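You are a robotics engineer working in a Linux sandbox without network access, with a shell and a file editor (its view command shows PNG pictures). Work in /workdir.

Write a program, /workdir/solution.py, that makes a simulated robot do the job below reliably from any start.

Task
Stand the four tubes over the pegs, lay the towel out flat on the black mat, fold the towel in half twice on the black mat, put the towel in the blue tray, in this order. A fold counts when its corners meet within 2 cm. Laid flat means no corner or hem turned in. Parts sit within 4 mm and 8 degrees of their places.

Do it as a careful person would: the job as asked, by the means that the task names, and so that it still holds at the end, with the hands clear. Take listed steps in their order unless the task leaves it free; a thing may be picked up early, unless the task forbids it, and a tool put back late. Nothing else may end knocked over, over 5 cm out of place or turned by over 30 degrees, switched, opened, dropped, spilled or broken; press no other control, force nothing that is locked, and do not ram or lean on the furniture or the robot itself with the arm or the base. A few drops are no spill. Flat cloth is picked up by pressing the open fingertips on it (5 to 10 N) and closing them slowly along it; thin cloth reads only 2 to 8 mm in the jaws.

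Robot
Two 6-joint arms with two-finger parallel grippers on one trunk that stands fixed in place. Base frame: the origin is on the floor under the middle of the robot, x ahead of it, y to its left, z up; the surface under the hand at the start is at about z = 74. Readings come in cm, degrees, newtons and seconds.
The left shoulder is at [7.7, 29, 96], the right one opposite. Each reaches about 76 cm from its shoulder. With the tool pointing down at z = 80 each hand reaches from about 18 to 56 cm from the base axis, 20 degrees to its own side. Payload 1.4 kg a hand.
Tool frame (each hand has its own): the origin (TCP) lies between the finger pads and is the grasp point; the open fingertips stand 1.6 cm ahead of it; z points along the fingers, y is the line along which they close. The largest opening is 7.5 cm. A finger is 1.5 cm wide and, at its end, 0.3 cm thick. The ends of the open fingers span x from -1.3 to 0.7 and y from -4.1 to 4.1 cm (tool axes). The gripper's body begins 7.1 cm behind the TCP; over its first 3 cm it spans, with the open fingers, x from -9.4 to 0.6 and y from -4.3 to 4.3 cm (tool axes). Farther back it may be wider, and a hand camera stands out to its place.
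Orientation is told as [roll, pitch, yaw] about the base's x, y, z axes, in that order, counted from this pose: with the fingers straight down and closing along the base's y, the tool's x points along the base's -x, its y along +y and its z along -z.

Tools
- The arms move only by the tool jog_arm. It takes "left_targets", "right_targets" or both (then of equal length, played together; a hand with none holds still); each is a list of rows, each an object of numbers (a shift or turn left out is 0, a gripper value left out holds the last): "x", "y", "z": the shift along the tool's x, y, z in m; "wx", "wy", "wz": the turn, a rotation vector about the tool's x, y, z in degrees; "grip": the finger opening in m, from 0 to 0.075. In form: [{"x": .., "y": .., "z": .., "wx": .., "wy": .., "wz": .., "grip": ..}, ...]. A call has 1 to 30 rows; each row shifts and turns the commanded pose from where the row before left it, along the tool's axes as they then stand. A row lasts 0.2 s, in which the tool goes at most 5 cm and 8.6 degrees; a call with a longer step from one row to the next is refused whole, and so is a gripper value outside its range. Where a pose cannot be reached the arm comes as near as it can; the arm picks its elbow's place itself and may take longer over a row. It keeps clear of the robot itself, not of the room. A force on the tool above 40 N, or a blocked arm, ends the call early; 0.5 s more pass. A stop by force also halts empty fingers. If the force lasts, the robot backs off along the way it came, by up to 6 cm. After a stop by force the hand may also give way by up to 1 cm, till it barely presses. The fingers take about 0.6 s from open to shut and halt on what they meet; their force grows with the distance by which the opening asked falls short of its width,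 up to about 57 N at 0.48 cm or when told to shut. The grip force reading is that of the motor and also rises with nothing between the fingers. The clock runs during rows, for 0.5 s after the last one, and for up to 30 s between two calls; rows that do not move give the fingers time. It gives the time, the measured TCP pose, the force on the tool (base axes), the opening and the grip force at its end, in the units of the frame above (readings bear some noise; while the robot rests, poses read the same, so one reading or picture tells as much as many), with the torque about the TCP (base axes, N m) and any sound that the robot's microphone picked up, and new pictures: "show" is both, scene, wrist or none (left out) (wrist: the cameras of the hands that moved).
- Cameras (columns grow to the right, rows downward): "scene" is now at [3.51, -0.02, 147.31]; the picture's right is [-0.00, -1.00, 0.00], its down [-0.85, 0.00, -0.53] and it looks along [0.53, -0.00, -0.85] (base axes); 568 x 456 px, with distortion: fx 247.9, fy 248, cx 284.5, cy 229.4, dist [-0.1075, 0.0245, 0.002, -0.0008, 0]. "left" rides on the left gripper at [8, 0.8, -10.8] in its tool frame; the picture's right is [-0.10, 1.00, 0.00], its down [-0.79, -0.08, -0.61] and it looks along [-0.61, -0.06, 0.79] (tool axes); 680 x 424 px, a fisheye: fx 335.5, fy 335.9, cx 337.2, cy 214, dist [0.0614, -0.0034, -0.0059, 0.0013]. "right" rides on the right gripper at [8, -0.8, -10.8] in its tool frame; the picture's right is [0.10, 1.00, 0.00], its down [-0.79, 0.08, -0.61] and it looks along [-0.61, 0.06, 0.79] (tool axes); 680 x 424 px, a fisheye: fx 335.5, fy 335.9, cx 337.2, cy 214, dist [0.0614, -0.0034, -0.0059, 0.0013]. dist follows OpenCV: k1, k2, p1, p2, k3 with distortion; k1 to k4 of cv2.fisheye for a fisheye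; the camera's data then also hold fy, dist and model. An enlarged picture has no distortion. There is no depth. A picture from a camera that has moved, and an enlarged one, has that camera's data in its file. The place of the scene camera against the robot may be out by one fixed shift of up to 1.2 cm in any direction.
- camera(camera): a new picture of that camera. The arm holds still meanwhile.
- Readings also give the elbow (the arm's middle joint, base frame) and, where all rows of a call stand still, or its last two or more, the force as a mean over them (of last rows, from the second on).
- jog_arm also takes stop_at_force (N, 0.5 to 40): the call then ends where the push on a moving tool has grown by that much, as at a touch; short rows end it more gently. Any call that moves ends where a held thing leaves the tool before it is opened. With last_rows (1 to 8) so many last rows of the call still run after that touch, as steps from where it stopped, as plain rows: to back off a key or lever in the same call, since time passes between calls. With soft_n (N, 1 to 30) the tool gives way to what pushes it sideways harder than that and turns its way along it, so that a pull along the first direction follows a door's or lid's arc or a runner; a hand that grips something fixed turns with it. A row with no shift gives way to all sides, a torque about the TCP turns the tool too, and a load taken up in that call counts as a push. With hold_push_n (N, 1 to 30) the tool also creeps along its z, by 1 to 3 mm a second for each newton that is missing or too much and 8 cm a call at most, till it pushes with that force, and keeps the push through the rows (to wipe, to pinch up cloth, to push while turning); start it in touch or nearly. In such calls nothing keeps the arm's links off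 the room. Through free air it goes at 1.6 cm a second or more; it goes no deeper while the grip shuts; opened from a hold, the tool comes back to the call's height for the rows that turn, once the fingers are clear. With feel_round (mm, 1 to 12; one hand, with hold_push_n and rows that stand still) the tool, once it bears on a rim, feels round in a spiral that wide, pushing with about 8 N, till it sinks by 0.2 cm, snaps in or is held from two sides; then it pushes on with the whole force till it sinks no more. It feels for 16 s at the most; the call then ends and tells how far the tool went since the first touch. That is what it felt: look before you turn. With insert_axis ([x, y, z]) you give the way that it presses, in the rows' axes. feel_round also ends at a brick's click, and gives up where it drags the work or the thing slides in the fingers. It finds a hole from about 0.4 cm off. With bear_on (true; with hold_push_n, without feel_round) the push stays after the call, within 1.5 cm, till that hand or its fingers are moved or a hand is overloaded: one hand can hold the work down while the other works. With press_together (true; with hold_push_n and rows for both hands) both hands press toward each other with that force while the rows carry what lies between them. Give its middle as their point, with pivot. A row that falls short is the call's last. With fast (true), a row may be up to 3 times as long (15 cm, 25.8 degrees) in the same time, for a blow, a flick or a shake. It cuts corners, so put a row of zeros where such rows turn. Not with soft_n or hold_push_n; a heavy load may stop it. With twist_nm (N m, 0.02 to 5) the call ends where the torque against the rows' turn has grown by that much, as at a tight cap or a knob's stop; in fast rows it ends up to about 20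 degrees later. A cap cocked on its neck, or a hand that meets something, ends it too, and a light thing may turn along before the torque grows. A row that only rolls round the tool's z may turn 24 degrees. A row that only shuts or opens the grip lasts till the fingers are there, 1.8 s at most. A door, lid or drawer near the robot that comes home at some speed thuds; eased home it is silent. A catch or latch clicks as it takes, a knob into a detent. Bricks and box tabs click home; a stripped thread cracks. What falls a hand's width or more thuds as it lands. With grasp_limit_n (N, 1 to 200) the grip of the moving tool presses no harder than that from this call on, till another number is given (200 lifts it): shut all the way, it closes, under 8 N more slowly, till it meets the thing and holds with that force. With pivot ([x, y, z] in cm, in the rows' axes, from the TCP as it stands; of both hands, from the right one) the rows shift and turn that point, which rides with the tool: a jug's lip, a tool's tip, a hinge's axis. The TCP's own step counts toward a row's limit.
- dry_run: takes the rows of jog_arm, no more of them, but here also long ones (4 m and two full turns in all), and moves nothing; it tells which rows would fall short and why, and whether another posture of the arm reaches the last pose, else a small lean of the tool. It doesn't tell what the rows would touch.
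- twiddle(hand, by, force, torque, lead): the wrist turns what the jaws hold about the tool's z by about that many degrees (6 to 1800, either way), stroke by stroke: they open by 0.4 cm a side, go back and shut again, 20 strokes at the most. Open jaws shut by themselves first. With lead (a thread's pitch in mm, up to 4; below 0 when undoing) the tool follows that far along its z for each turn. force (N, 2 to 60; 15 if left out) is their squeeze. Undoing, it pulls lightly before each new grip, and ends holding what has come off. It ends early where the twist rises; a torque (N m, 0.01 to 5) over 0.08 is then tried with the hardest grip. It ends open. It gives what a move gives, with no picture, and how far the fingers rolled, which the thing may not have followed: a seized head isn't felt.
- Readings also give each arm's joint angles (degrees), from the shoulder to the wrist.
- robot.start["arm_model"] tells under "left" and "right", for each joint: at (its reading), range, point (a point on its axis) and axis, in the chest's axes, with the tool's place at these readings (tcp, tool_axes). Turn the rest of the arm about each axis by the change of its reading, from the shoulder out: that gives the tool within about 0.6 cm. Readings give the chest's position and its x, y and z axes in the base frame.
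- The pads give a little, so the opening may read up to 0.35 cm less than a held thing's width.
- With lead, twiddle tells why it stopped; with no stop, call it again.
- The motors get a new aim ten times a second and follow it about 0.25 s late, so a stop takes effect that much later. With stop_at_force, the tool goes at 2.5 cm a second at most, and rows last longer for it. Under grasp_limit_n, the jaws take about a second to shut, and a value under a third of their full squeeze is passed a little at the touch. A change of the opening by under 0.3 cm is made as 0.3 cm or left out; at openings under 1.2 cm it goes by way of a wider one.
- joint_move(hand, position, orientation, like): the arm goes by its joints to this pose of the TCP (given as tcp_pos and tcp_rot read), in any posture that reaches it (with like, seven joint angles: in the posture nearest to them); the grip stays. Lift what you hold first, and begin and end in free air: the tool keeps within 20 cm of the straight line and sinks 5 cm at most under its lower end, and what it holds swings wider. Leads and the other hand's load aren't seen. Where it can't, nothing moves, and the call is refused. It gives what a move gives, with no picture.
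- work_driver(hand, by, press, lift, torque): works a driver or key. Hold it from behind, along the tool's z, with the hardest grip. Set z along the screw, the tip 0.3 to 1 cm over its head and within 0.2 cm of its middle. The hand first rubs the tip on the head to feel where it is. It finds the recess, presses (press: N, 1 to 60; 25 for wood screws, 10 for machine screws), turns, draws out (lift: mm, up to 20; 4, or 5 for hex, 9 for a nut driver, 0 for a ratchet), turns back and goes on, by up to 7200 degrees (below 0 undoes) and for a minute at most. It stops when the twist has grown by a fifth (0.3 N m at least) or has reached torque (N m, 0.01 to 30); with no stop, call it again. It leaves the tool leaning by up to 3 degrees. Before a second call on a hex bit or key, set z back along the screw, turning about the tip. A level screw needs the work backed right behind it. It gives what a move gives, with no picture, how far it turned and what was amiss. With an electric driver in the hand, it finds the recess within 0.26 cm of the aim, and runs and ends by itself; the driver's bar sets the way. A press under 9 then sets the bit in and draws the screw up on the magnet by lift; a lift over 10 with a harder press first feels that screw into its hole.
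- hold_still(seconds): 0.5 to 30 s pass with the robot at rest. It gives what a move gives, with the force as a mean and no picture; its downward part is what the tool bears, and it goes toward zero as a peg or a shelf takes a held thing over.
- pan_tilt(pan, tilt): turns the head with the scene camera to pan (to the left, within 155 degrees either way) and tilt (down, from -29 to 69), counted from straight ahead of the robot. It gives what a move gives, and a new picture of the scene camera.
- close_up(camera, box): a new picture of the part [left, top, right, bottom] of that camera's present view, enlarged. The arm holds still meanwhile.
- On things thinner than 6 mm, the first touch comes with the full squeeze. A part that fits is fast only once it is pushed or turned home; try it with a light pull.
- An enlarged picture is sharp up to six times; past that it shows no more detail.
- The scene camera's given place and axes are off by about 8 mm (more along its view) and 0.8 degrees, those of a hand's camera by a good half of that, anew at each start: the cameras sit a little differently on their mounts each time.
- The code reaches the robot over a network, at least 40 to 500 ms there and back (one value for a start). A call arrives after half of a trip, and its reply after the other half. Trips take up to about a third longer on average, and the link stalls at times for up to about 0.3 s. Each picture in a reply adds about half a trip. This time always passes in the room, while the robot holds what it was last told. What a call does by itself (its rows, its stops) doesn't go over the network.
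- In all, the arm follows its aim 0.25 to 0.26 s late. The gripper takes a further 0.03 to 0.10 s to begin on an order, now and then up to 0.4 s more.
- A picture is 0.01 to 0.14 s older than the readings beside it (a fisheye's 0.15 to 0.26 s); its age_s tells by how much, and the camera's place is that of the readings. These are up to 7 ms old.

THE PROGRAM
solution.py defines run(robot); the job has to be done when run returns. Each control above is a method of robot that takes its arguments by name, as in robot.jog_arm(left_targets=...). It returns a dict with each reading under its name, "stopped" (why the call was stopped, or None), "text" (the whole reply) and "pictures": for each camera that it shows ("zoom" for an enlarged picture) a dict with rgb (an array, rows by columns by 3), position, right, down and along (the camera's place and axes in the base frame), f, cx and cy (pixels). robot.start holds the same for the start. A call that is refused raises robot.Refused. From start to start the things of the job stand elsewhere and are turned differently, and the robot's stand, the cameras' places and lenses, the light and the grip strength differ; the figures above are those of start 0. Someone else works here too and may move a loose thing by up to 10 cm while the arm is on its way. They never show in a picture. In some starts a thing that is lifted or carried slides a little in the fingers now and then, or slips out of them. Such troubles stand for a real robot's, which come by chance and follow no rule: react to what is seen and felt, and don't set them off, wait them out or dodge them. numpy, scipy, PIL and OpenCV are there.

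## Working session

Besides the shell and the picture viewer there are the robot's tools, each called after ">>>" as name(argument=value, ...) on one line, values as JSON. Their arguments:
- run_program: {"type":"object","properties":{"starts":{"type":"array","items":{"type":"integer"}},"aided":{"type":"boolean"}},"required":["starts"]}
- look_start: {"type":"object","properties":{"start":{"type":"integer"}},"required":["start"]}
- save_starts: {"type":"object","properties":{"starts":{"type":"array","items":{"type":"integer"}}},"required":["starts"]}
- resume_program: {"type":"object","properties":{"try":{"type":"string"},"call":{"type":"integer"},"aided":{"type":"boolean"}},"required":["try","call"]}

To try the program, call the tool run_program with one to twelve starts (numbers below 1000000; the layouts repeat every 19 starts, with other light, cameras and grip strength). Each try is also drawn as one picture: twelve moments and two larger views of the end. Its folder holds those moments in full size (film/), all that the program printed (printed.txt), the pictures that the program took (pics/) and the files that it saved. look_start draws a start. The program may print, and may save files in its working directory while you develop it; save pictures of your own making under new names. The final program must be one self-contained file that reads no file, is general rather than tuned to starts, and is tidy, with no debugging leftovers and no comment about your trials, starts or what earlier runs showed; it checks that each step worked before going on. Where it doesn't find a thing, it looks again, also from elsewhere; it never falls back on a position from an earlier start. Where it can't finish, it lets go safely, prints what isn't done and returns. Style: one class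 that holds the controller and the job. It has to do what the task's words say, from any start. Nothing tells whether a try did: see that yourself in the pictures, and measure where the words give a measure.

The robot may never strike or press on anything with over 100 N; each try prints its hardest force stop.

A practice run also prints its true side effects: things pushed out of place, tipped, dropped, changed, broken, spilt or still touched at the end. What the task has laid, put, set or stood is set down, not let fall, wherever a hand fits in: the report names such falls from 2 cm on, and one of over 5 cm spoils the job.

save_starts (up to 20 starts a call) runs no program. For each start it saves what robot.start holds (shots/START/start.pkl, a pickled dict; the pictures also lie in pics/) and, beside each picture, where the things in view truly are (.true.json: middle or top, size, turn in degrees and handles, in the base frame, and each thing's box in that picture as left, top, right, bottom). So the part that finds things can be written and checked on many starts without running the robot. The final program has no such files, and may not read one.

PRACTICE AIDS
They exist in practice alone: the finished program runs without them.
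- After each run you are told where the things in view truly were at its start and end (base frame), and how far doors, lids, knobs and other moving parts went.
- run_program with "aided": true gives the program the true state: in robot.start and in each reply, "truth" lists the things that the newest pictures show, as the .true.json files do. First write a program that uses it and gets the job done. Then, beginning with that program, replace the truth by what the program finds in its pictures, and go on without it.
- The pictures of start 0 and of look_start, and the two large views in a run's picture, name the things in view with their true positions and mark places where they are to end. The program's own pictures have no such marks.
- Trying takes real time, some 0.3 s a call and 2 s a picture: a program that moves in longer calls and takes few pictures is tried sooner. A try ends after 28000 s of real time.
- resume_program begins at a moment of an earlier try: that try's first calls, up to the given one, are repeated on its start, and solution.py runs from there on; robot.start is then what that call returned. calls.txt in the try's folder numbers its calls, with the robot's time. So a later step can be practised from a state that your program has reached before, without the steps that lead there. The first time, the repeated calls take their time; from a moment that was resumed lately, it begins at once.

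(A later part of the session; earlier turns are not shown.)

```bash
cd /workdir; wc -l src/*.py dev/mixin.py dev/bench3.py; cat src/a_head.py src/b_geom.py src/c_motion.py
```

```text
   110 src/a_head.py
   188 src/b_geom.py
   142 src/c_motion.py
   219 src/d_cam.py
   126 src/e_tubes_see.py
   164 src/f_tubes.py
   199 src/g_cloth_see.py
   361 src/h_cloth.py
   129 src/i_fold.py
    86 dev/mixin.py
    66 dev/bench3.py
  1790 total
"""Stand four tubes over the pegs, spread the towel, fold it twice and put it in the tray.

Lengths are in cm and angles in degrees.  A pose is (position, 3 x 3 axes) of a hand's TCP.
"""
import contextlib
import itertools

import cv2
import numpy as np
from scipy import ndimage
from scipy.optimize import least_squares
from scipy.spatial.transform import Rotation

STEPS = ("stand the tubes over the pegs", "lay the towel out flat", "fold it twice", "put it in the tray")
HANDS = ("left", "right")
OTHER = {"left": "right", "right": "left"}
SIDE = {"left": 1, "right": -1}
AHEAD, LEFT, UP = np.eye(3)
SIDES = np.array([-AHEAD, AHEAD, LEFT, -LEFT])  # of the spread towel: near, far, left, right
CORNERS = np.array([[0, 2], [0, 3], [1, 2], [1, 3]])  # the sides that meet in each
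FINGERS_DOWN = np.diag([-1.0, 1.0, -1.0])

# The arm, with the joints in the order: yaw, shoulder, elbow, wrist pitch, wrist side, roll.
ARM_BASE = {"left": np.array([6.0, 30.0, 96.0]), "right": np.array([6.0, -30.0, 96.0])}
SHOULDER, UPPER_ARM, FOREARM, WRIST, HAND = 2.0, 26.4, (24.5, 6.0), 7.4, np.array([4.4, 0, 16.63])
LINKS = (([0, 0, 0], 2, 1, 0), ([SHOULDER, 0, 0], 1, 1, 0), ([0, 0, UPPER_ARM], 1, 1, 90),  # offset, axis, sign, zero
         ([FOREARM[0], 0, FOREARM[1]], 1, 1, 90), ([0, 0, -WRIST], 0, 1, 0), ([0, 0, 0], 2, -1, 0))
JOINT_LOW = np.array([-140.0, -75.0, 29.0, -88.0, -88.0, -118.0])  # a straighter elbow wobbles
JOINT_HIGH = np.array([140.0, 118.0, 175.0, 88.0, 88.0, 118.0])
FRICTION = np.array([0.35, 1.3, 0.9, 0.75, 0.9, 0.8])  # how far a moving joint trails its aim
SAG = np.array([0.0, 0.2, 0.0, 0.1, 0.0, 0.0])
LAG = np.array([0.0, 0.0, 0.0, 0.7, 0.5, 0.5])  # in rows: the wrist follows later than the arm
STIFFNESS = np.array([80.0, 80.0, 80.0, 10.0, 10.0, 10.0])  # N m / rad
ROW_NAMES, ROW_LIMITS = ("x", "y", "z", "wx", "wy", "wz"), np.array([0.0495, 8.5])
FINGERTIP = np.array([0.0, 0.0, 1.6])
# The robot's shape: balls that hold hand, forearm and upper arm, points on the hand's body and
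# camera (both in the tool's axes), and the rounded front edge (x, z, radius) of its plate.
HAND_BALLS = np.array([[0, 0, 0], [-4.4, 0, -9], [8, 0, -10.8], [-4.4, 0, -17]])
BALL_SIZES = np.r_[3.5, 7.7, 3.5, 6.5, [6.0] * 3, 8.0, [3.0] * 7]
HAND_SKIN = np.array([*itertools.product((-9.4, -6, -2.7, 0.6), (-4.3, -1.4, 1.4, 4.3), (-7.1,)),
                      *itertools.product((-9.4, 0.6), (-4.3, -1.4, 1.4, 4.3), (-10, -13)),
                      *itertools.product((6, 10), (-2.5, 0, 2.5), (-12.6, -9))])
FINGER_SKIN = np.array([[x, side * (3 - z / 4), z] for side in (1, -1) for z in (1.6, -0.5, -2.5, -4.5, -6.5)
                        for x in (0.5, min(z, 0) - 1)])
PLATE_EDGE = (14.1, 82.3, 3.5)
PLATE_TOP = np.array([[15, 15, 86], [15, -15, 86], [7, -15, 86], [7, 15, 86]])
ROOM = 2.0  # what is wanted round the arm
# What the hand hides of its own camera's picture, and how unsure the calibrated figures are.
OWN_HAND = np.array([[60, 424], [85, 310], [165, 200], [235, 148], [280, 148], [275, 315],
                     [395, 315], [395, 148], [450, 148], [520, 200], [600, 310], [620, 424]])
ARM_DOUBT = np.r_[2, 2, 2, 3, 3, 3, 0.5, 0.5, 1.2, 1.2, 1.2, 0.3, 0.3, 0.3, 0.3, 0.3, 0.5, 0.4, 0.4, 0.4]
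SCENE_DOUBT = np.r_[1.0, 1.0, 1.2, 0.8, 0.8, 0.8]
# Postures over the mat for calibrating: ahead, outward, height; heading inward, lean, tip inward.
CALIBRATION = ((-19, 18, 20, -20, 10, 30), (-7, 12, 11, -20, -30, 10), (-5, 1, 11, -30, -20, 10),
               (-8, 6, 11, -50, 20, 30), (6, 7, 11, 0, 20, 0), (-16, -2, 20, 30, 10, 0),
               (3, 17, 14, 110, 20, -10), (-17, 16, 14, 70, -20, -10))

TABLE_Z, MAT_Z = 74.0, 74.3
BASE_Z = 75.45  # of the drainer
TUBE = np.array([[0, 1.33], [6.25, 1.33], [6.5, 1.13]])  # rings: height, radius
PEG = np.array([[0, 0.85], [3.2, 0.85], [3.6, 0.45]])
PEG_SPACING = 6.0
PEG_BIAS = 0.2  # how much farther off than the held tube a peg seems to the hand's camera
CELL = 0.1  # of plan views
GREY = 60.0  # pictures are balanced so that dark grey has this value
TOWEL = (33.5, 25.5)  # length and width
AREA = TOWEL[0] * TOWEL[1]
HEM = (1.1, 3.6)  # how far the outermost red stripes may be from the towel's edges
CHECK = 5.0  # from stripe to stripe
TRAY, TRAY_FLOOR, TRAY_RIM = np.array([11.0, 9.0]), 74.4, 76.2  # half its length and width, and its heights
NEAREST, FARTHEST = 27.0, 57.8  # where the hands can work on the towel
FLING = 14.0  # cm a row: so fast that the cloth's free edge trails behind
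ROUNDS = 6  # how often the towel may be spread and folded
PASSES, STALLS = 30, 4  # how often the towel may be laid anew, and how often by both hands to no gain
# The ways of the two folds: the part of the way, the height as a share of the way, and the part of the last tilt.
ARCH = ((0.1, 0.15, -0.3), (0.3, 0.34, 0), (0.5, 0.4, 0.35), (0.73, 0.27, 0.85), (0.91, 0.11, 1), (1, 0, 1))
PEEL = ((0.07, 0.08, 0), (0.17, 0.12, 0.1), (0.33, 0.14, 0.4), (0.85, 0.14, 1), (1, 0.12, 1), (1, 0, 1))
RIM_WAY = ((-17, 6), (-3, 6), (5.3, 4.8), (7.3, 1.3))  # of the folded towel's fold: along the tray, and the height


class Unfinished(Exception):
    """A step could not be done."""


class Blocked(Unfinished):
    """A hand met something, lost what it held, or could not go where it was sent."""


class Job:
    """The controller and the job."""

    def __init__(self, robot):
        self.robot = robot
        self.now = dict(robot.start)
        self.done = 0  # of the STEPS
        self.arm_error = {hand: np.zeros(len(ARM_DOUBT)) for hand in HANDS}
        self.scene_error = np.zeros(6)
        self.gains = {}
        self.sightings = []
        self.mat = None  # x, y, yaw, half depth, half width
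        self.wall = np.inf  # its y
        self.obstacles = []  # upright cylinders: x, y, radius, top
        self.sent, self.goal, self.lead = {}, {}, {}
        self.tube = None  # foot and axis, in the tool's axes, of the tube that is held
        self.tabs = {}  # how the cloth lies in each hand that holds it
        self.drift = 0.0  # how much farther ahead than it was meant to the towel tends to land
        self.dice = np.random.default_rng(0)  # so that a step is not tried twice in the very same way
        turns = np.stack(self.every(*[np.arange(-96, 97, 12)] * 3), -1)
        self.nudges = Rotation.from_rotvec(turns[self.length(turns) < 100], degrees=True).as_matrix()

    # ------------------------------------------------------------------ geometry

    @staticmethod
    def turn(vector):
        """Rotation matrix of a rotation vector."""
        return cv2.Rodrigues(np.radians(np.asarray(vector, float)))[0]

    @staticmethod
    def turn_between(a, b):
        """Rotation vector, in the axes a, that leads from the axes a to the axes b."""
        return Rotation.from_matrix(np.swapaxes(a, -1, -2) @ b).as_rotvec(degrees=True)

    @staticmethod
    def angle_between(a, b):
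        return np.degrees(np.arccos(np.clip(((a * b).sum((-2, -1)) - 1) / 2, -1, 1)))

    @staticmethod
    def about(axis, angle):
        """Rotation matrices for angles about the x, y or z axis (0, 1 or 2)."""
        c, s = np.cos(np.radians(angle)), np.sin(np.radians(angle))
        i, j = (axis + 1) % 3, (axis + 2) % 3
        m = np.zeros(np.shape(angle) + (3, 3))
        m[..., axis, axis], m[..., i, i], m[..., j, j], m[..., j, i], m[..., i, j] = 1, c, c, s, -s
        return m

    @staticmethod
    def length(v):
        return np.linalg.norm(v, axis=-1)

    def unit(self, v):
        return np.asarray(v, float) / (self.length(v)[..., None] + 1e-12)

    @staticmethod
    def heading(v):
        return np.degrees(np.arctan2(v[..., 1], v[..., 0]))

    def level(self, heading):
        """Level unit vector with this heading."""
        return self.about(2, heading)[..., 0]

    @staticmethod
    def every(*ranges):
        """All combinations of the values, as one flat array for each range."""
        return [values.ravel() for values in np.meshgrid(*ranges, indexing="ij")]

    def axes(self, heading=0.0, lean=0.0, side=0.0):
        """Tool axes: the fingers lean from straight down toward the heading, then to its left."""
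        return self.about(2, heading) @ self.about(1, np.negative(lean)) @ self.about(0, side) @ FINGERS_DOWN

    def chain(self, hand, q):
        """Nominal pose at the joint angles q, and each joint's point and axis."""
        p, frame, points, spins = ARM_BASE[hand] + 0 * q[..., :3], np.eye(3), [], []
        for joint, (offset, axis, sign, zero) in enumerate(LINKS):
            p = p + frame @ offset
            frame = frame @ self.about(axis, sign * (q[..., joint] - zero))
            points.append(p)
            spins.append(sign * frame[..., axis])
        frame = frame @ FINGERS_DOWN
        return (p + frame @ HAND, frame), np.stack(points, -2), np.stack(spins, -2)

    def solve(self, hand, pose):
        """Nominal joint angles for a pose; out of reach the elbow comes out under its limit."""
        p, frame = pose
        wrist = p - frame @ HAND - ARM_BASE[hand]
        yaw = self.heading(wrist)
        frame = self.about(2, -yaw) @ frame
        side, pitch = np.arcsin(np.clip(frame[..., 1, 2], -1, 1)), np.arctan2(frame[..., 0, 2], -frame[..., 2, 2])
        roll = np.arctan2(frame[..., 1, 0], frame[..., 1, 1])
        r = self.length(wrist[..., :2]) - SHOULDER - WRIST * np.sin(pitch)
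        h = wrist[..., 2] + WRIST * np.cos(pitch)
        fore = np.hypot(*FOREARM)
        c = (r * r + h * h - UPPER_ARM ** 2 - fore ** 2) / (2 * UPPER_ARM * fore)
        crook = np.arctan2(FOREARM[1], FOREARM[0])
        straightest = np.cos(np.radians(JOINT_LOW[2]) - crook)
        bend = np.arccos(np.clip(c, -1, straightest))
        shoulder = np.arctan2(r, h) - np.arctan2(fore * np.sin(bend), UPPER_ARM + fore * np.cos(bend))
        shoulder, elbow, pitch, side, roll = np.degrees([shoulder, bend + crook, pitch, side, roll])
        beyond = 40 * np.maximum(c - straightest, 0)
        return np.stack([yaw, shoulder, elbow - beyond, 180 - pitch - shoulder - elbow, side, roll], -1)

    @staticmethod
    def joint_errors(q, error):
        """True less read joint angles: fixed offsets, and the bending under the arm's weight."""
        upper, fore = np.sin(np.radians(q[..., 1:2])), np.sin(np.radians(q[..., 1:2] + q[..., 2:3] - 14))
        return error[:6] + error[6] * (upper + fore) * np.eye(6)[1] + error[7] * fore * np.eye(6)[2]

    def true_pose(self, hand, q, error=None):
        """Where the hand really is when its joints read q."""
        error = self.arm_error[hand] if error is None else error
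        p, frame = self.chain(hand, q + self.joint_errors(q, error))[0]
        tilt = self.turn(error[11:14])
        return ARM_BASE[hand] + error[8:11] + (p - ARM_BASE[hand]) @ tilt.T, tilt @ frame

    def joints_for(self, hand, pose):
        """The joint readings at which the hand really has this pose."""
        error = self.arm_error[hand]
        tilt = self.turn(error[11:14])
        q = self.solve(hand, (ARM_BASE[hand] + (pose[0] - ARM_BASE[hand] - error[8:11]) @ tilt, tilt.T @ pose[1]))
        return q - self.joint_errors(q, error)

    def joints(self, hand):
        q = np.delete(np.array(self.now[hand + "_joint angles"], float), 2) - [0, 0, 0, 0, 90, 0]
        return q * ([-1, 1, 1, 1, 1, -1] if hand == "left" else [1, 1, 1, 1, -1, 1])

    def pose(self, hand):
        return self.true_pose(hand, self.joints(hand))

    def aim(self, hand):
        """The pose that the hand was last sent to."""
        return self.true_pose(hand, self.goal[hand])

    @staticmethod
    def at_tip(tip, frame):
        """The pose that puts the fingertips at a point."""
        return np.asarray(tip, float) - frame @ FINGERTIP, frame

    def tip(self, hand):
        p, frame = self.pose(hand)
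        return p + frame @ FINGERTIP

    def bearing(self, hand, point):
        return self.heading(point - ARM_BASE[hand])

    # ------------------------------------------------------------- room to move

    @staticmethod
    def carried(pose, points):
        """Where points that are given in the tool's axes lie at a pose."""
        return pose[0][..., None, :] + points @ np.swapaxes(pose[1], -1, -2)

    def balls(self, hand, q):
        """The middles of the balls (BALL_SIZES) that hold the hand, the forearm and the upper arm."""
        pose, points, _ = self.chain(hand, q)
        shoulder, elbow, wrist = np.moveaxis(points[..., 1:4, :], -2, 0)
        return np.concatenate([self.carried(pose, HAND_BALLS), np.linspace(wrist, elbow, 4, axis=-2),
                               np.linspace(elbow, shoulder, 7, axis=-2)], -2)

    def gap(self, balls, others, sizes=BALL_SIZES, other_sizes=BALL_SIZES):
        between = self.length(balls[..., :, None, :] - others[..., None, :, :])
        return (between - sizes[:, None] - other_sizes).min((-2, -1))

    def clearance(self, pose):
        """How far a hand at poses stays from the things that stand on the table, but for one between its fingers."""
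        skin = self.carried(pose, np.r_[HAND_SKIN, FINGER_SKIN])
        gaps = [np.full(skin.shape[:-2], 99.0)]
        for x, y, radius, top in self.obstacles:
            apart = np.maximum(self.length(skin[..., :2] - [x, y]) - radius, skin[..., 2] - top).min(-1)
            gaps.append(np.where(self.length(pose[0][..., :2] - [x, y]) < 1.5, 99, apart))
        return np.min(gaps, axis=0)

    def room(self, hand, pose, other=None):
        """How far, in cm, the arm at poses stays from its limits, the robot, the wall and what is on the table.

        other is the pose of the other hand, where that one matters.
        """
        q = self.joints_for(hand, pose)
        balls = self.balls(hand, q)
        plate = np.hypot(np.maximum(balls[..., :4, 0] - PLATE_EDGE[0], 0), balls[..., :4, 2] - PLATE_EDGE[1])
        rooms = [np.minimum(q - JOINT_LOW, JOINT_HIGH - q).min(-1) / 3,
                 (plate - PLATE_EDGE[2] - BALL_SIZES[:4]).min(-1),
                 self.gap(balls[..., :4, :], balls[..., 8:, :], BALL_SIZES[:4], BALL_SIZES[8:]),
                 (self.wall - balls[..., 1] - BALL_SIZES).min(-1),
                 self.carried(pose, HAND_SKIN)[..., 2].min(-1) - TABLE_Z,
                 self.clearance(pose)]
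        if other is not None:
            rooms.append(self.gap(balls, self.balls(OTHER[hand], self.joints_for(OTHER[hand], other))))
        return np.min(rooms, axis=0)

    def best(self, hand, tips, frames, cost, other=None):
        """The number of the cheapest of the axes with room at all its fingertip points, and that room."""
        room = np.min([self.room(hand, self.at_tip(tip, frames), other) for tip in tips], axis=0)
        number = np.argmin(cost + 40 * np.maximum(ROOM - room, 0))
        return number, room[number]

    def easy(self, hand, tip, frame, before, other=None, berth=ROOM):
        """The fingertips at a point, with axes that have room and are near to the given ones and to the pose before.

        On the way there the hand gives what stands on the table that wide a berth.
        """
        frames = frame @ self.nudges
        cost = self.angle_between(frame, frames) + 0.5 * self.angle_between(before[1], frames)
        turns, ends = self.turn_between(before[1], frames), self.at_tip(tip, frames)[0]
        for part in (1 / 3, 2 / 3, 1):
            pose = before[0] + part * (ends - before[0]), before[1] @ Rotation.from_rotvec(part * turns, degrees=True).as_matrix()
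            wanted = berth - (1 - part) * max(berth - self.clearance(before), 0)
            cost += 12 * np.maximum(wanted - self.clearance(pose), 0)
        return self.at_tip(tip, frames[self.best(hand, [tip], frames, cost, other)[0]])

    # -------------------------------------------------------------------- motion

    def call(self, tool, **arguments):
        try:
            reply = getattr(self.robot, tool)(**arguments)
        except self.robot.Refused as refusal:
            raise Blocked(f"{tool} was refused: {refusal}") from refusal
        self.now.update(reply)
        return reply

    def take_over(self, hand, q):
        """Start afresh from joint angles, reached by the robot's own joint move, which tells it what to aim at."""
        p, frame = self.chain(hand, q)[0]
        angles = Rotation.from_matrix(frame @ FINGERS_DOWN).as_euler("xyz", degrees=True)
        try:
            there = not self.call("joint_move", hand=hand, position=p.tolist(), orientation=angles.tolist(),
                                  like=list(self.now[hand + "_joint angles"]))["stopped"]
        except Blocked:
            there = False
        self.sent[hand] = self.goal[hand] = q if there else self.joints(hand)
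        self.lead[hand] = np.zeros(6)

    def send(self, aims, grips=None, fast=False, again=True):
        """Play joint aims (hand: list) and openings (hand: one number, or one for each of the first aims)."""
        path, firsts = [dict(self.sent)], []
        for aim in zip(*aims.values()):
            for parts in itertools.count(1):
                steps = {hand: np.linspace(path[-1][hand], q, parts + 1) for hand, q in zip(aims, aim)}
                if all(np.all(self.length(self.rows(hand, steps[hand]).reshape(-1, 2, 3)) < ROW_LIMITS * (3 if fast else 1))
                       for hand in aims):
                    break
            firsts.append(len(path) - 1)
            path += [{hand: steps[hand][i + 1] for hand in aims} for i in range(parts)]
        rows = {hand: [dict(zip(ROW_NAMES, row)) for row in self.rows(hand, np.array([q[hand] for q in path])).tolist()]
                for hand in aims}
        for hand, openings in (grips or {}).items():
            for first, opening in zip(firsts, np.atleast_1d(openings)):
                rows[hand][first]["grip"] = float(opening) / 100
        for first in range(0, len(path) - 1, 30):
            reply = self.call("jog_arm", fast=fast, **{hand + "_targets": rows[hand][first:first + 30] for hand in aims})
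            self.sent.update(path[:first + 31][-1])
            if reply["stopped"] or "hand out of reach" in reply["text"]:
                goals, rest = dict(self.goal), path[min(first + 30, len(path) - 1):]
                for hand in aims:
                    self.take_over(hand, self.joints(hand))
                if reply["stopped"] or not again:
                    raise Blocked(reply["stopped"] or "a pose was out of reach")
                self.goal = goals
                self.send({hand: [q[hand] for q in rest] for hand in aims}, again=False)
                return

    def rows(self, hand, path):
        """The rows of jog_arm that lead along a path of joint angles."""
        p, frames = self.chain(hand, path)[0]
        shifts = np.einsum("nij,ni->nj", frames[:-1], np.diff(p, axis=0)) / 100
        return np.c_[shifts, self.turn_between(frames[:-1], frames[1:])]

    def follow(self, paths, grips=None, fast=False, forces=None):
        """Follow paths of joint angles, each joint's aim leading it by its friction and its lag.

        forces (hand: vector, in N) are what the fingertips are to exert meanwhile.
        """
        aims = {hand: [] for hand in paths}
        for hand, path in paths.items():
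            for q in np.clip([*path, path[-1]], JOINT_LOW + 1, JOINT_HIGH - 1):
                change, self.goal[hand] = q - self.goal[hand], q
                self.lead[hand] = np.clip(self.lead[hand] + 6 * change, -FRICTION, FRICTION)
                (p, frame), points, spins = self.chain(hand, q)
                torque = np.cross(spins, p + frame @ FINGERTIP - points) @ (forces[hand] if forces else 0 * UP) / 100
                ahead = self.lead[hand] + np.clip(LAG * change, -6, 6) + np.degrees(torque / STIFFNESS)
                aims[hand].append(np.clip(q + ahead - SAG, JOINT_LOW, JOINT_HIGH))
        self.send(aims, grips, fast)

    def line(self, a, b, count):
        turn = self.turn_between(a[1], b[1])
        return [(a[0] + (b[0] - a[0]) * s, a[1] @ self.turn(turn * s))
                for s in np.arange(1, count + 1) / count]

    def glide(self, ways, step=3.5, grips=None):
        """Move hands together in straight lines through their lists of poses."""
        at = {hand: self.aim(hand) for hand in ways}
        paths = {hand: [] for hand in ways}
        for poses in zip(*ways.values()):
            to = dict(zip(ways, poses))
            count = 1 + int(max(max(self.length(to[hand][0] - at[hand][0]) / step,
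                                    self.angle_between(at[hand][1], to[hand][1]) / max(7.5, 1.7 * step)) for hand in ways))
            for hand in ways:
                paths[hand] += [self.joints_for(hand, pose) for pose in self.line(at[hand], to[hand], count)]
            at = to
        self.follow(paths, grips, fast=step > 5)

    def move(self, hand, *poses, step=3.5, grip=None):
        self.glide({hand: poses}, step, None if grip is None else {hand: grip})

    def sweep(self, poses, grip=None):
        """Move hands (hand: pose) through free air, evenly in their joints, in an arch if need be."""
        ends = {hand: np.array([self.goal[hand], self.joints_for(hand, pose)]) for hand, pose in poses.items()}
        count = 3 * max(int(np.ptp(ends[hand], axis=0).max() / 15) + 2 for hand in ends)
        arch = np.sin(np.linspace(0, np.pi, count + 1))[:, None] * UP
        paths = {}
        for hand in ends:
            p, frame = self.true_pose(hand, np.linspace(*ends[hand], count + 1))
            p[:, 2] = np.maximum(p[:, 2], np.linspace(p[0, 2], p[-1, 2], count + 1))
            ways = (p + np.arange(0, 13, 3)[:, None, None] * arch, frame)
            room = np.minimum(self.room(hand, (ways[0], np.broadcast_to(frame, (5, *frame.shape)))), ROOM)
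            paths[hand] = self.joints_for(hand, (ways[0][np.argmax(room.sum(1).round(1))], frame))[3::3]
        self.follow(paths, None if grip is None else dict.fromkeys(paths, grip))

    def settle(self, *hands, within=0.2, tries=4):
        """Nudge the joints that friction has left short, till the hands are where they were sent."""
        for _ in range(tries):
            aims = {}
            for hand in hands:
                (p, frame), (goal, goal_frame) = self.pose(hand), self.aim(hand)
                if max(np.linalg.norm(p - goal), np.linalg.norm(self.turn_between(frame, goal_frame)) / 6) < within:
                    continue
                short, lead = self.goal[hand] - self.joints(hand), self.lead[hand]
                pushing = short * lead > 0
                nudged = np.where(pushing, np.sign(short) * np.maximum(np.abs(lead + short), 0.8 * FRICTION),
                                  0.8 * FRICTION * np.sign(short))
                self.lead[hand] = np.clip(np.where(np.abs(short) > within / 2, nudged, lead),
                                          -2.5 * FRICTION, 2.5 * FRICTION)
                aims[hand] = [np.clip(self.goal[hand] + self.lead[hand] - SAG, JOINT_LOW, JOINT_HIGH)]
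            if not aims:
                return
            self.send(aims)

    def grip(self, openings):
        """Open or shut fingers (hand: opening) while the hands stand."""
        self.send({hand: [self.sent[hand]] for hand in openings}, openings)

    def squeeze(self, hands, force):
        """Limit how hard, and so how fast, the fingers shut."""
        for hand in hands:
            self.call("jog_arm", grasp_limit_n=force, **{hand + "_targets": [{"x": 0}]})

    def parked(self, hand):
        return ARM_BASE[hand] + [13.5, -1 if hand == "left" else -5, 0], self.axes(-15 if hand == "left" else -5)

    def park(self, *hands):
        self.sweep({hand: self.parked(hand) for hand in hands})
```

```bash
cd /workdir; cat src/g_cloth_see.py
```

```text
    # ------------------------------------------------------------ seeing the towel

    def plan_view(self, view, middle, half, z=MAT_Z):
        """A picture laid onto the level z as seen from above: rows along x, columns along y."""
        x, y = (middle[i] + np.arange(-half[i], half[i], CELL) for i in (0, 1))
        grid = np.stack([*np.meshgrid(x, y, indexing="ij"), np.full((len(x), len(y)), z)], -1)
        rgb = cv2.remap(view["rgb"], self.project(view, grid).astype(np.float32), None, cv2.INTER_CUBIC)
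        return rgb, grid

    def cloth(self, rgb, dark):
        """Where a picture in which the mat is that dark shows the towel's white or red, and how red it is."""
        light, over_red, over_blue = self.tints(rgb, 0.8)
        pale = (light > 1.8 * dark) & (over_red + over_blue < 0.22) & (over_blue > -0.2) & (over_red < 0.12)
        red = (over_red < -0.15) & (over_blue < 0.25) & (light * np.exp(-over_red) > 1.4 * dark)
        cloth = ndimage.binary_fill_holes(ndimage.binary_closing(ndimage.binary_opening(pale | red), iterations=2))
        white = np.percentile(-over_red[cloth], 30) if cloth.any() else 0
        return cloth, np.where(cloth, -over_red - white, 0)

    @staticmethod
    def sample(plan, image, points):
        """The values that an image of a plan view has at points."""
        cells = (np.asarray(points)[..., :2] - plan["grid"][0, 0, :2]) / CELL
        return ndimage.map_coordinates(image, np.moveaxis(cells, -1, 0), order=1, output=float, cval=-9)

    def towel_plan(self, view, middle, half, z, dark=None):
        """The towel, lying at about the height z, as seen from above; dark is the mat's brightness, if it is not in view."""
        rgb, grid = self.plan_view(view, middle, half, z)
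        cloth, red = self.cloth(rgb, dark or np.percentile(rgb[50:-50, 50:-50, 1], 20) + 4)
        for x, y, *_ in self.obstacles:
            cloth &= self.length(grid[..., :2] - [x, y]) > 5.5
        cloth = self.largest(cloth)
        inside = CELL * (ndimage.distance_transform_edt(cloth) - ndimage.distance_transform_edt(~cloth))
        plan = dict(rgb=rgb, grid=grid, cloth=cloth, red=red * cloth, inside=inside, area=cloth.sum() * CELL ** 2)
        return dict(plan, crossings=self.crossings(plan))

    def crossings(self, plan):
        """The crossings of the red stripes: each one's point and the directions of its two stripes."""
        red = ndimage.gaussian_filter(plan["red"], 0.15 / CELL)
        peaks = (red == ndimage.maximum_filter(red, round(1.5 / CELL))) & (red > 0.45)
        headings = np.arange(0, 180, 3)
        arms = np.r_[-1.5:-0.6:0.2, 0.7:1.6:0.2][:, None, None] * self.level(headings)
        square = np.abs(np.abs(headings[:, None] - headings) - 90)
        found = []
        for point in plan["grid"][peaks]:
            stripe = np.minimum(self.sample(plan, plan["red"], point + arms), 0.3).mean(0)
            pair = np.argmax(np.where(square < 35, stripe[:, None] + stripe - 2e-5 * square ** 2, -1))
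            found.append((point, self.level(headings[list(divmod(pair, len(headings)))])))
        return found

    def hems(self, plan, point, directions):
        """How far the cloth goes on from a point in some directions; 9 where that is more than a check."""
        steps = np.arange(0, CHECK, 0.05)
        outside = self.sample(plan, plan["inside"], point + steps[:, None, None] * directions) < 0
        return np.where(outside.any(0), steps[outside.argmax(0)], 9)

    def corners(self, plan):
        """The towel's corners that lie open on the mat, told from the ends of folds by their stripes.

        Each has its tip, the directions of its two edges, a doubt, and how much of the tip is missing.
        """
        found = []
        for (point, stripes), signs in itertools.product(plan["crossings"], itertools.product((1, -1), repeat=2)):
            edges = stripes * np.array(signs)[:, None]
            hems = self.hems(plan, point, -edges)
            tip = point - hems @ edges
            rim = self.sample(plan, plan["inside"], tip + np.arange(1, 6)[:, None, None] * edges)
            missing = -self.sample(plan, plan["inside"], [tip])[0]
            doubt = (3 * np.abs(hems - np.clip(hems, *HEM)).sum() + 2 * max(3.6 - hems.sum(), 0)
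                     + 2 * abs(edges[0] @ edges[1]) + 3 * np.minimum(np.abs(rim), 1).mean() + max(missing, 0))
            if doubt < 3:
                found.append(dict(tip=tip, edges=edges, doubt=doubt, missing=missing))
        found.sort(key=lambda corner: corner["doubt"])
        return [corner for i, corner in enumerate(found)
                if all(self.length(corner["tip"] - better["tip"]) > 2 for better in found[:i])]

    def margins(self, plan):
        """How far the outermost stripes of the spread towel are from its SIDES."""
        hems = np.array([self.hems(plan, point, SIDES) for point, _ in plan["crossings"]]).reshape(-1, 4)
        return np.array([np.median(side[side < HEM[1] + 0.6]) if (side < HEM[1] + 0.6).any() else 0 for side in hems.T])

    def top_corner(self, plan, outward, margins):
        """Where a corner of the uppermost layer would lie if it were pressed flat, and how much of that was seen.

        outward are the directions out over its two edges, and margins those of these edges.  Each of the
        four crossings that are nearest to the corner tells where it is.
        """
        checks, weights = np.array([[0, 0], [1, 0], [0, 1], [1, 1]]), np.array([0.55, 0.18, 0.18, 0.09])
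        tips = []
        for point, stripes in plan["crossings"]:
            along = outward @ stripes.T
            ways = self.unit((stripes * np.sign(along)[..., None])[[0, 1], np.abs(along).argmax(1)] + outward)
            tips.append(point * [1, 1, 0] + MAT_Z * UP + (margins + CHECK * checks - 0.1) @ ways)
        tips, weights = np.reshape(tips, (-1, 3)), np.tile(weights, len(tips))
        votes = weights * (self.length(tips[:, None] - tips) < 1.6)
        seen = votes.sum(1)
        tips = votes @ tips / seen[:, None]
        likely = ((votes > 0).sum(1) > 1) & (self.sample(plan, plan["inside"], tips) > np.where(seen > 0.5, -2.3, -1.8))
        if not likely.any():
            return np.full(3, np.nan), 0
        best = np.argmax(np.where(likely, tips @ outward.sum(0) + 2.5 * seen, -np.inf))
        return tips[best], seen[best]

    def farthest(self, plan, direction):
        """The towel's farthest point in a direction, told like a corner."""
        points = plan["grid"][plan["cloth"]]
        tip = points[np.argmax(points @ direction)]
        inward = self.heading(points[self.length(points - tip) < 3.5].mean(0) - tip)
        return dict(tip=tip, edges=self.level(inward + np.array([45, -45])), doubt=4, missing=0)

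    def tips(self, plan):
        """The open corners, and the other points that stick out."""
        found = list(plan["corners"])
        for direction in self.level(np.arange(0, 360, 45)):
            tip = self.farthest(plan, direction)
            if all(self.length(tip["tip"] - known["tip"]) > 4 for known in found):
                found.append(tip)
        return found

    def see_towel(self, z=MAT_Z + 0.3):
        """A new look at the mat and the table beyond it: their plan view, with the towel's open corners."""
        middle, half = self.mat[:2] + [3, 0], self.mat[3:] + [6, 2.5]
        view = self.close_look(self.overview, [*middle, z] + np.stack(self.every((-1, 1), (-1, 1), [0]), -1) * [*half, 0])
        plan = self.towel_plan(view, middle, half, z)
        return dict(plan, corners=self.corners(plan))

    def spread(self, plan):
        """If the towel lies open and square to the mat: its CORNERS, how much of each tip is missing, and its margins."""
        if plan["area"] < 0.95 * AREA:
            return None
        margins = self.margins(plan)
        corners = np.array([self.top_corner(plan, SIDES[sides], margins[sides])[0] for sides in CORNERS])
        sides = np.r_[corners[::2, 1] - corners[1::2, 1] - TOWEL[0], corners[2:, 0] - corners[:2, 0] - TOWEL[1]]
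        if not np.all(np.abs(sides) < 1.5):
            return None
        return dict(corners=corners, missing=-self.sample(plan, plan["inside"], corners), margins=margins, area=plan["area"])

    def well_placed(self, towel, leeway):
        """Whether the open towel lies on the mat and in reach.

        It is a little out of square, and should lean to the right: the second fold takes that back.
        """
        corners = towel["corners"]
        off_mat = np.abs((corners[:, :2] - self.mat[:2]) @ self.about(2, self.mat[2])[:2, :2]) - self.mat[3:]
        lean = (corners[2:] - corners[:2]).mean(0) @ self.unit((corners[::2] - corners[1::2]).sum(0))
        in_reach = NEAREST - leeway < corners[:, 0].min() and corners[:, 0].max() < FARTHEST + 2 * leeway
        return off_mat.max() < leeway - 0.1 and in_reach and lean < 0.2 + leeway ** 2

    def lies_flat(self, towel, leeway):
        """Whether no corner or hem of the open towel is turned in."""
        return (towel["missing"] - [0.85, 0.85, 0.65, 0.65]).max() < 0.5 * leeway and towel["area"] > (0.98 - 0.01 * leeway) * AREA

    def heap_in(self, view):
        """The middle of the heaped towel, known by its red stripes; None if a picture does not show it."""
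        rgb, grid = self.plan_view(view, self.mat[:2] + [5, 13], (24, 37), TABLE_Z + 2.5)
        stripes = ndimage.binary_opening(self.cloth(rgb, GREY)[1] > 0.1) & (grid[..., 1] < self.wall)
        patch = self.largest(ndimage.distance_transform_edt(~stripes) < 2.5 / CELL) & stripes
        return np.percentile(grid[patch], (2, 98), axis=0).mean(0) if patch.sum() * CELL ** 2 > 12 else None

    def find_heap(self):
        """Look for the towel all over the table, with the left arm out of the way in one way after another."""
        table = np.stack(self.every(self.mat[0] + np.array([-20, 30]), self.mat[1] + np.array([-25, 50]), [TABLE_Z]), -1)
        for shift in ([0, 4, 10], [8, -30, 6], [0, 0, 0]):
            heap = self.heap_in(self.close_look(self.overview, table))
            if heap is not None:
                return heap
            self.sweep({"left": (self.parked("left")[0] + shift, self.parked("left")[1])})
        raise Unfinished("the towel was not found")

    def fit_tray(self, view):
        """The middle of the tray's floor and the direction of its length; None if too little of its blue is seen."""
        rgb, grid = (image[::3, ::3] for image in self.plan_view(view, (45, self.mat[1] + 5), (35, 55), TRAY_RIM))
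        signs = (self.tints(rgb)[2] < -0.25).astype(np.float32) - self.table_and_grey(rgb)[0]
        patch, fits = np.stack(np.meshgrid(*[np.arange(-18, 18.1, 3 * CELL)] * 2, indexing="ij"), -1), []
        for heading in range(0, 180, 2):
            out = (np.abs(patch @ self.about(2, heading)[:2, :2]) - TRAY - 0.3).max(-1)
            score = cv2.filter2D(signs, -1, np.where(out < 0, 1.0, -1.0 * (out < 1.5)), borderType=cv2.BORDER_CONSTANT)
            fits.append((score.max() * (3 * CELL) ** 2, heading, grid.reshape(-1, 3)[score.argmax()]))
        score, heading, middle = max(fits, key=lambda fit: fit[0])
        return (np.r_[middle[:2], TRAY_FLOOR], self.level(heading)) if score > 150 else None

    def find_tray(self):
        """Look for the tray from the head, then from the left hand, till it is seen."""
        tray = self.fit_tray(self.look("scene"))
        for x in (30, 42):
            if tray is None:
                self.sweep({"left": (np.array([x, self.mat[1] + 25, TABLE_Z + 24]), self.axes())}, grip=7.5)
                self.call("hold_still", seconds=0.5)
                tray = self.fit_tray(self.look("left")) or self.fit_tray(self.look("scene"))
        if tray is None:
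            raise Unfinished("the tray was not found")
        return tray

    def see_from_hand(self, hand, middle, half, z):
        """The plan view of the towel about a point, as a hand's camera sees it from above."""
        spot = np.r_[middle[:2], TABLE_Z + 17]
        self.sweep({hand: self.easy(hand, spot, self.axes(), self.at_tip(spot, self.axes()))}, grip=7.5)
        self.call("hold_still", seconds=0.5)
        return self.towel_plan(self.look(hand), middle, half, z, GREY)
```

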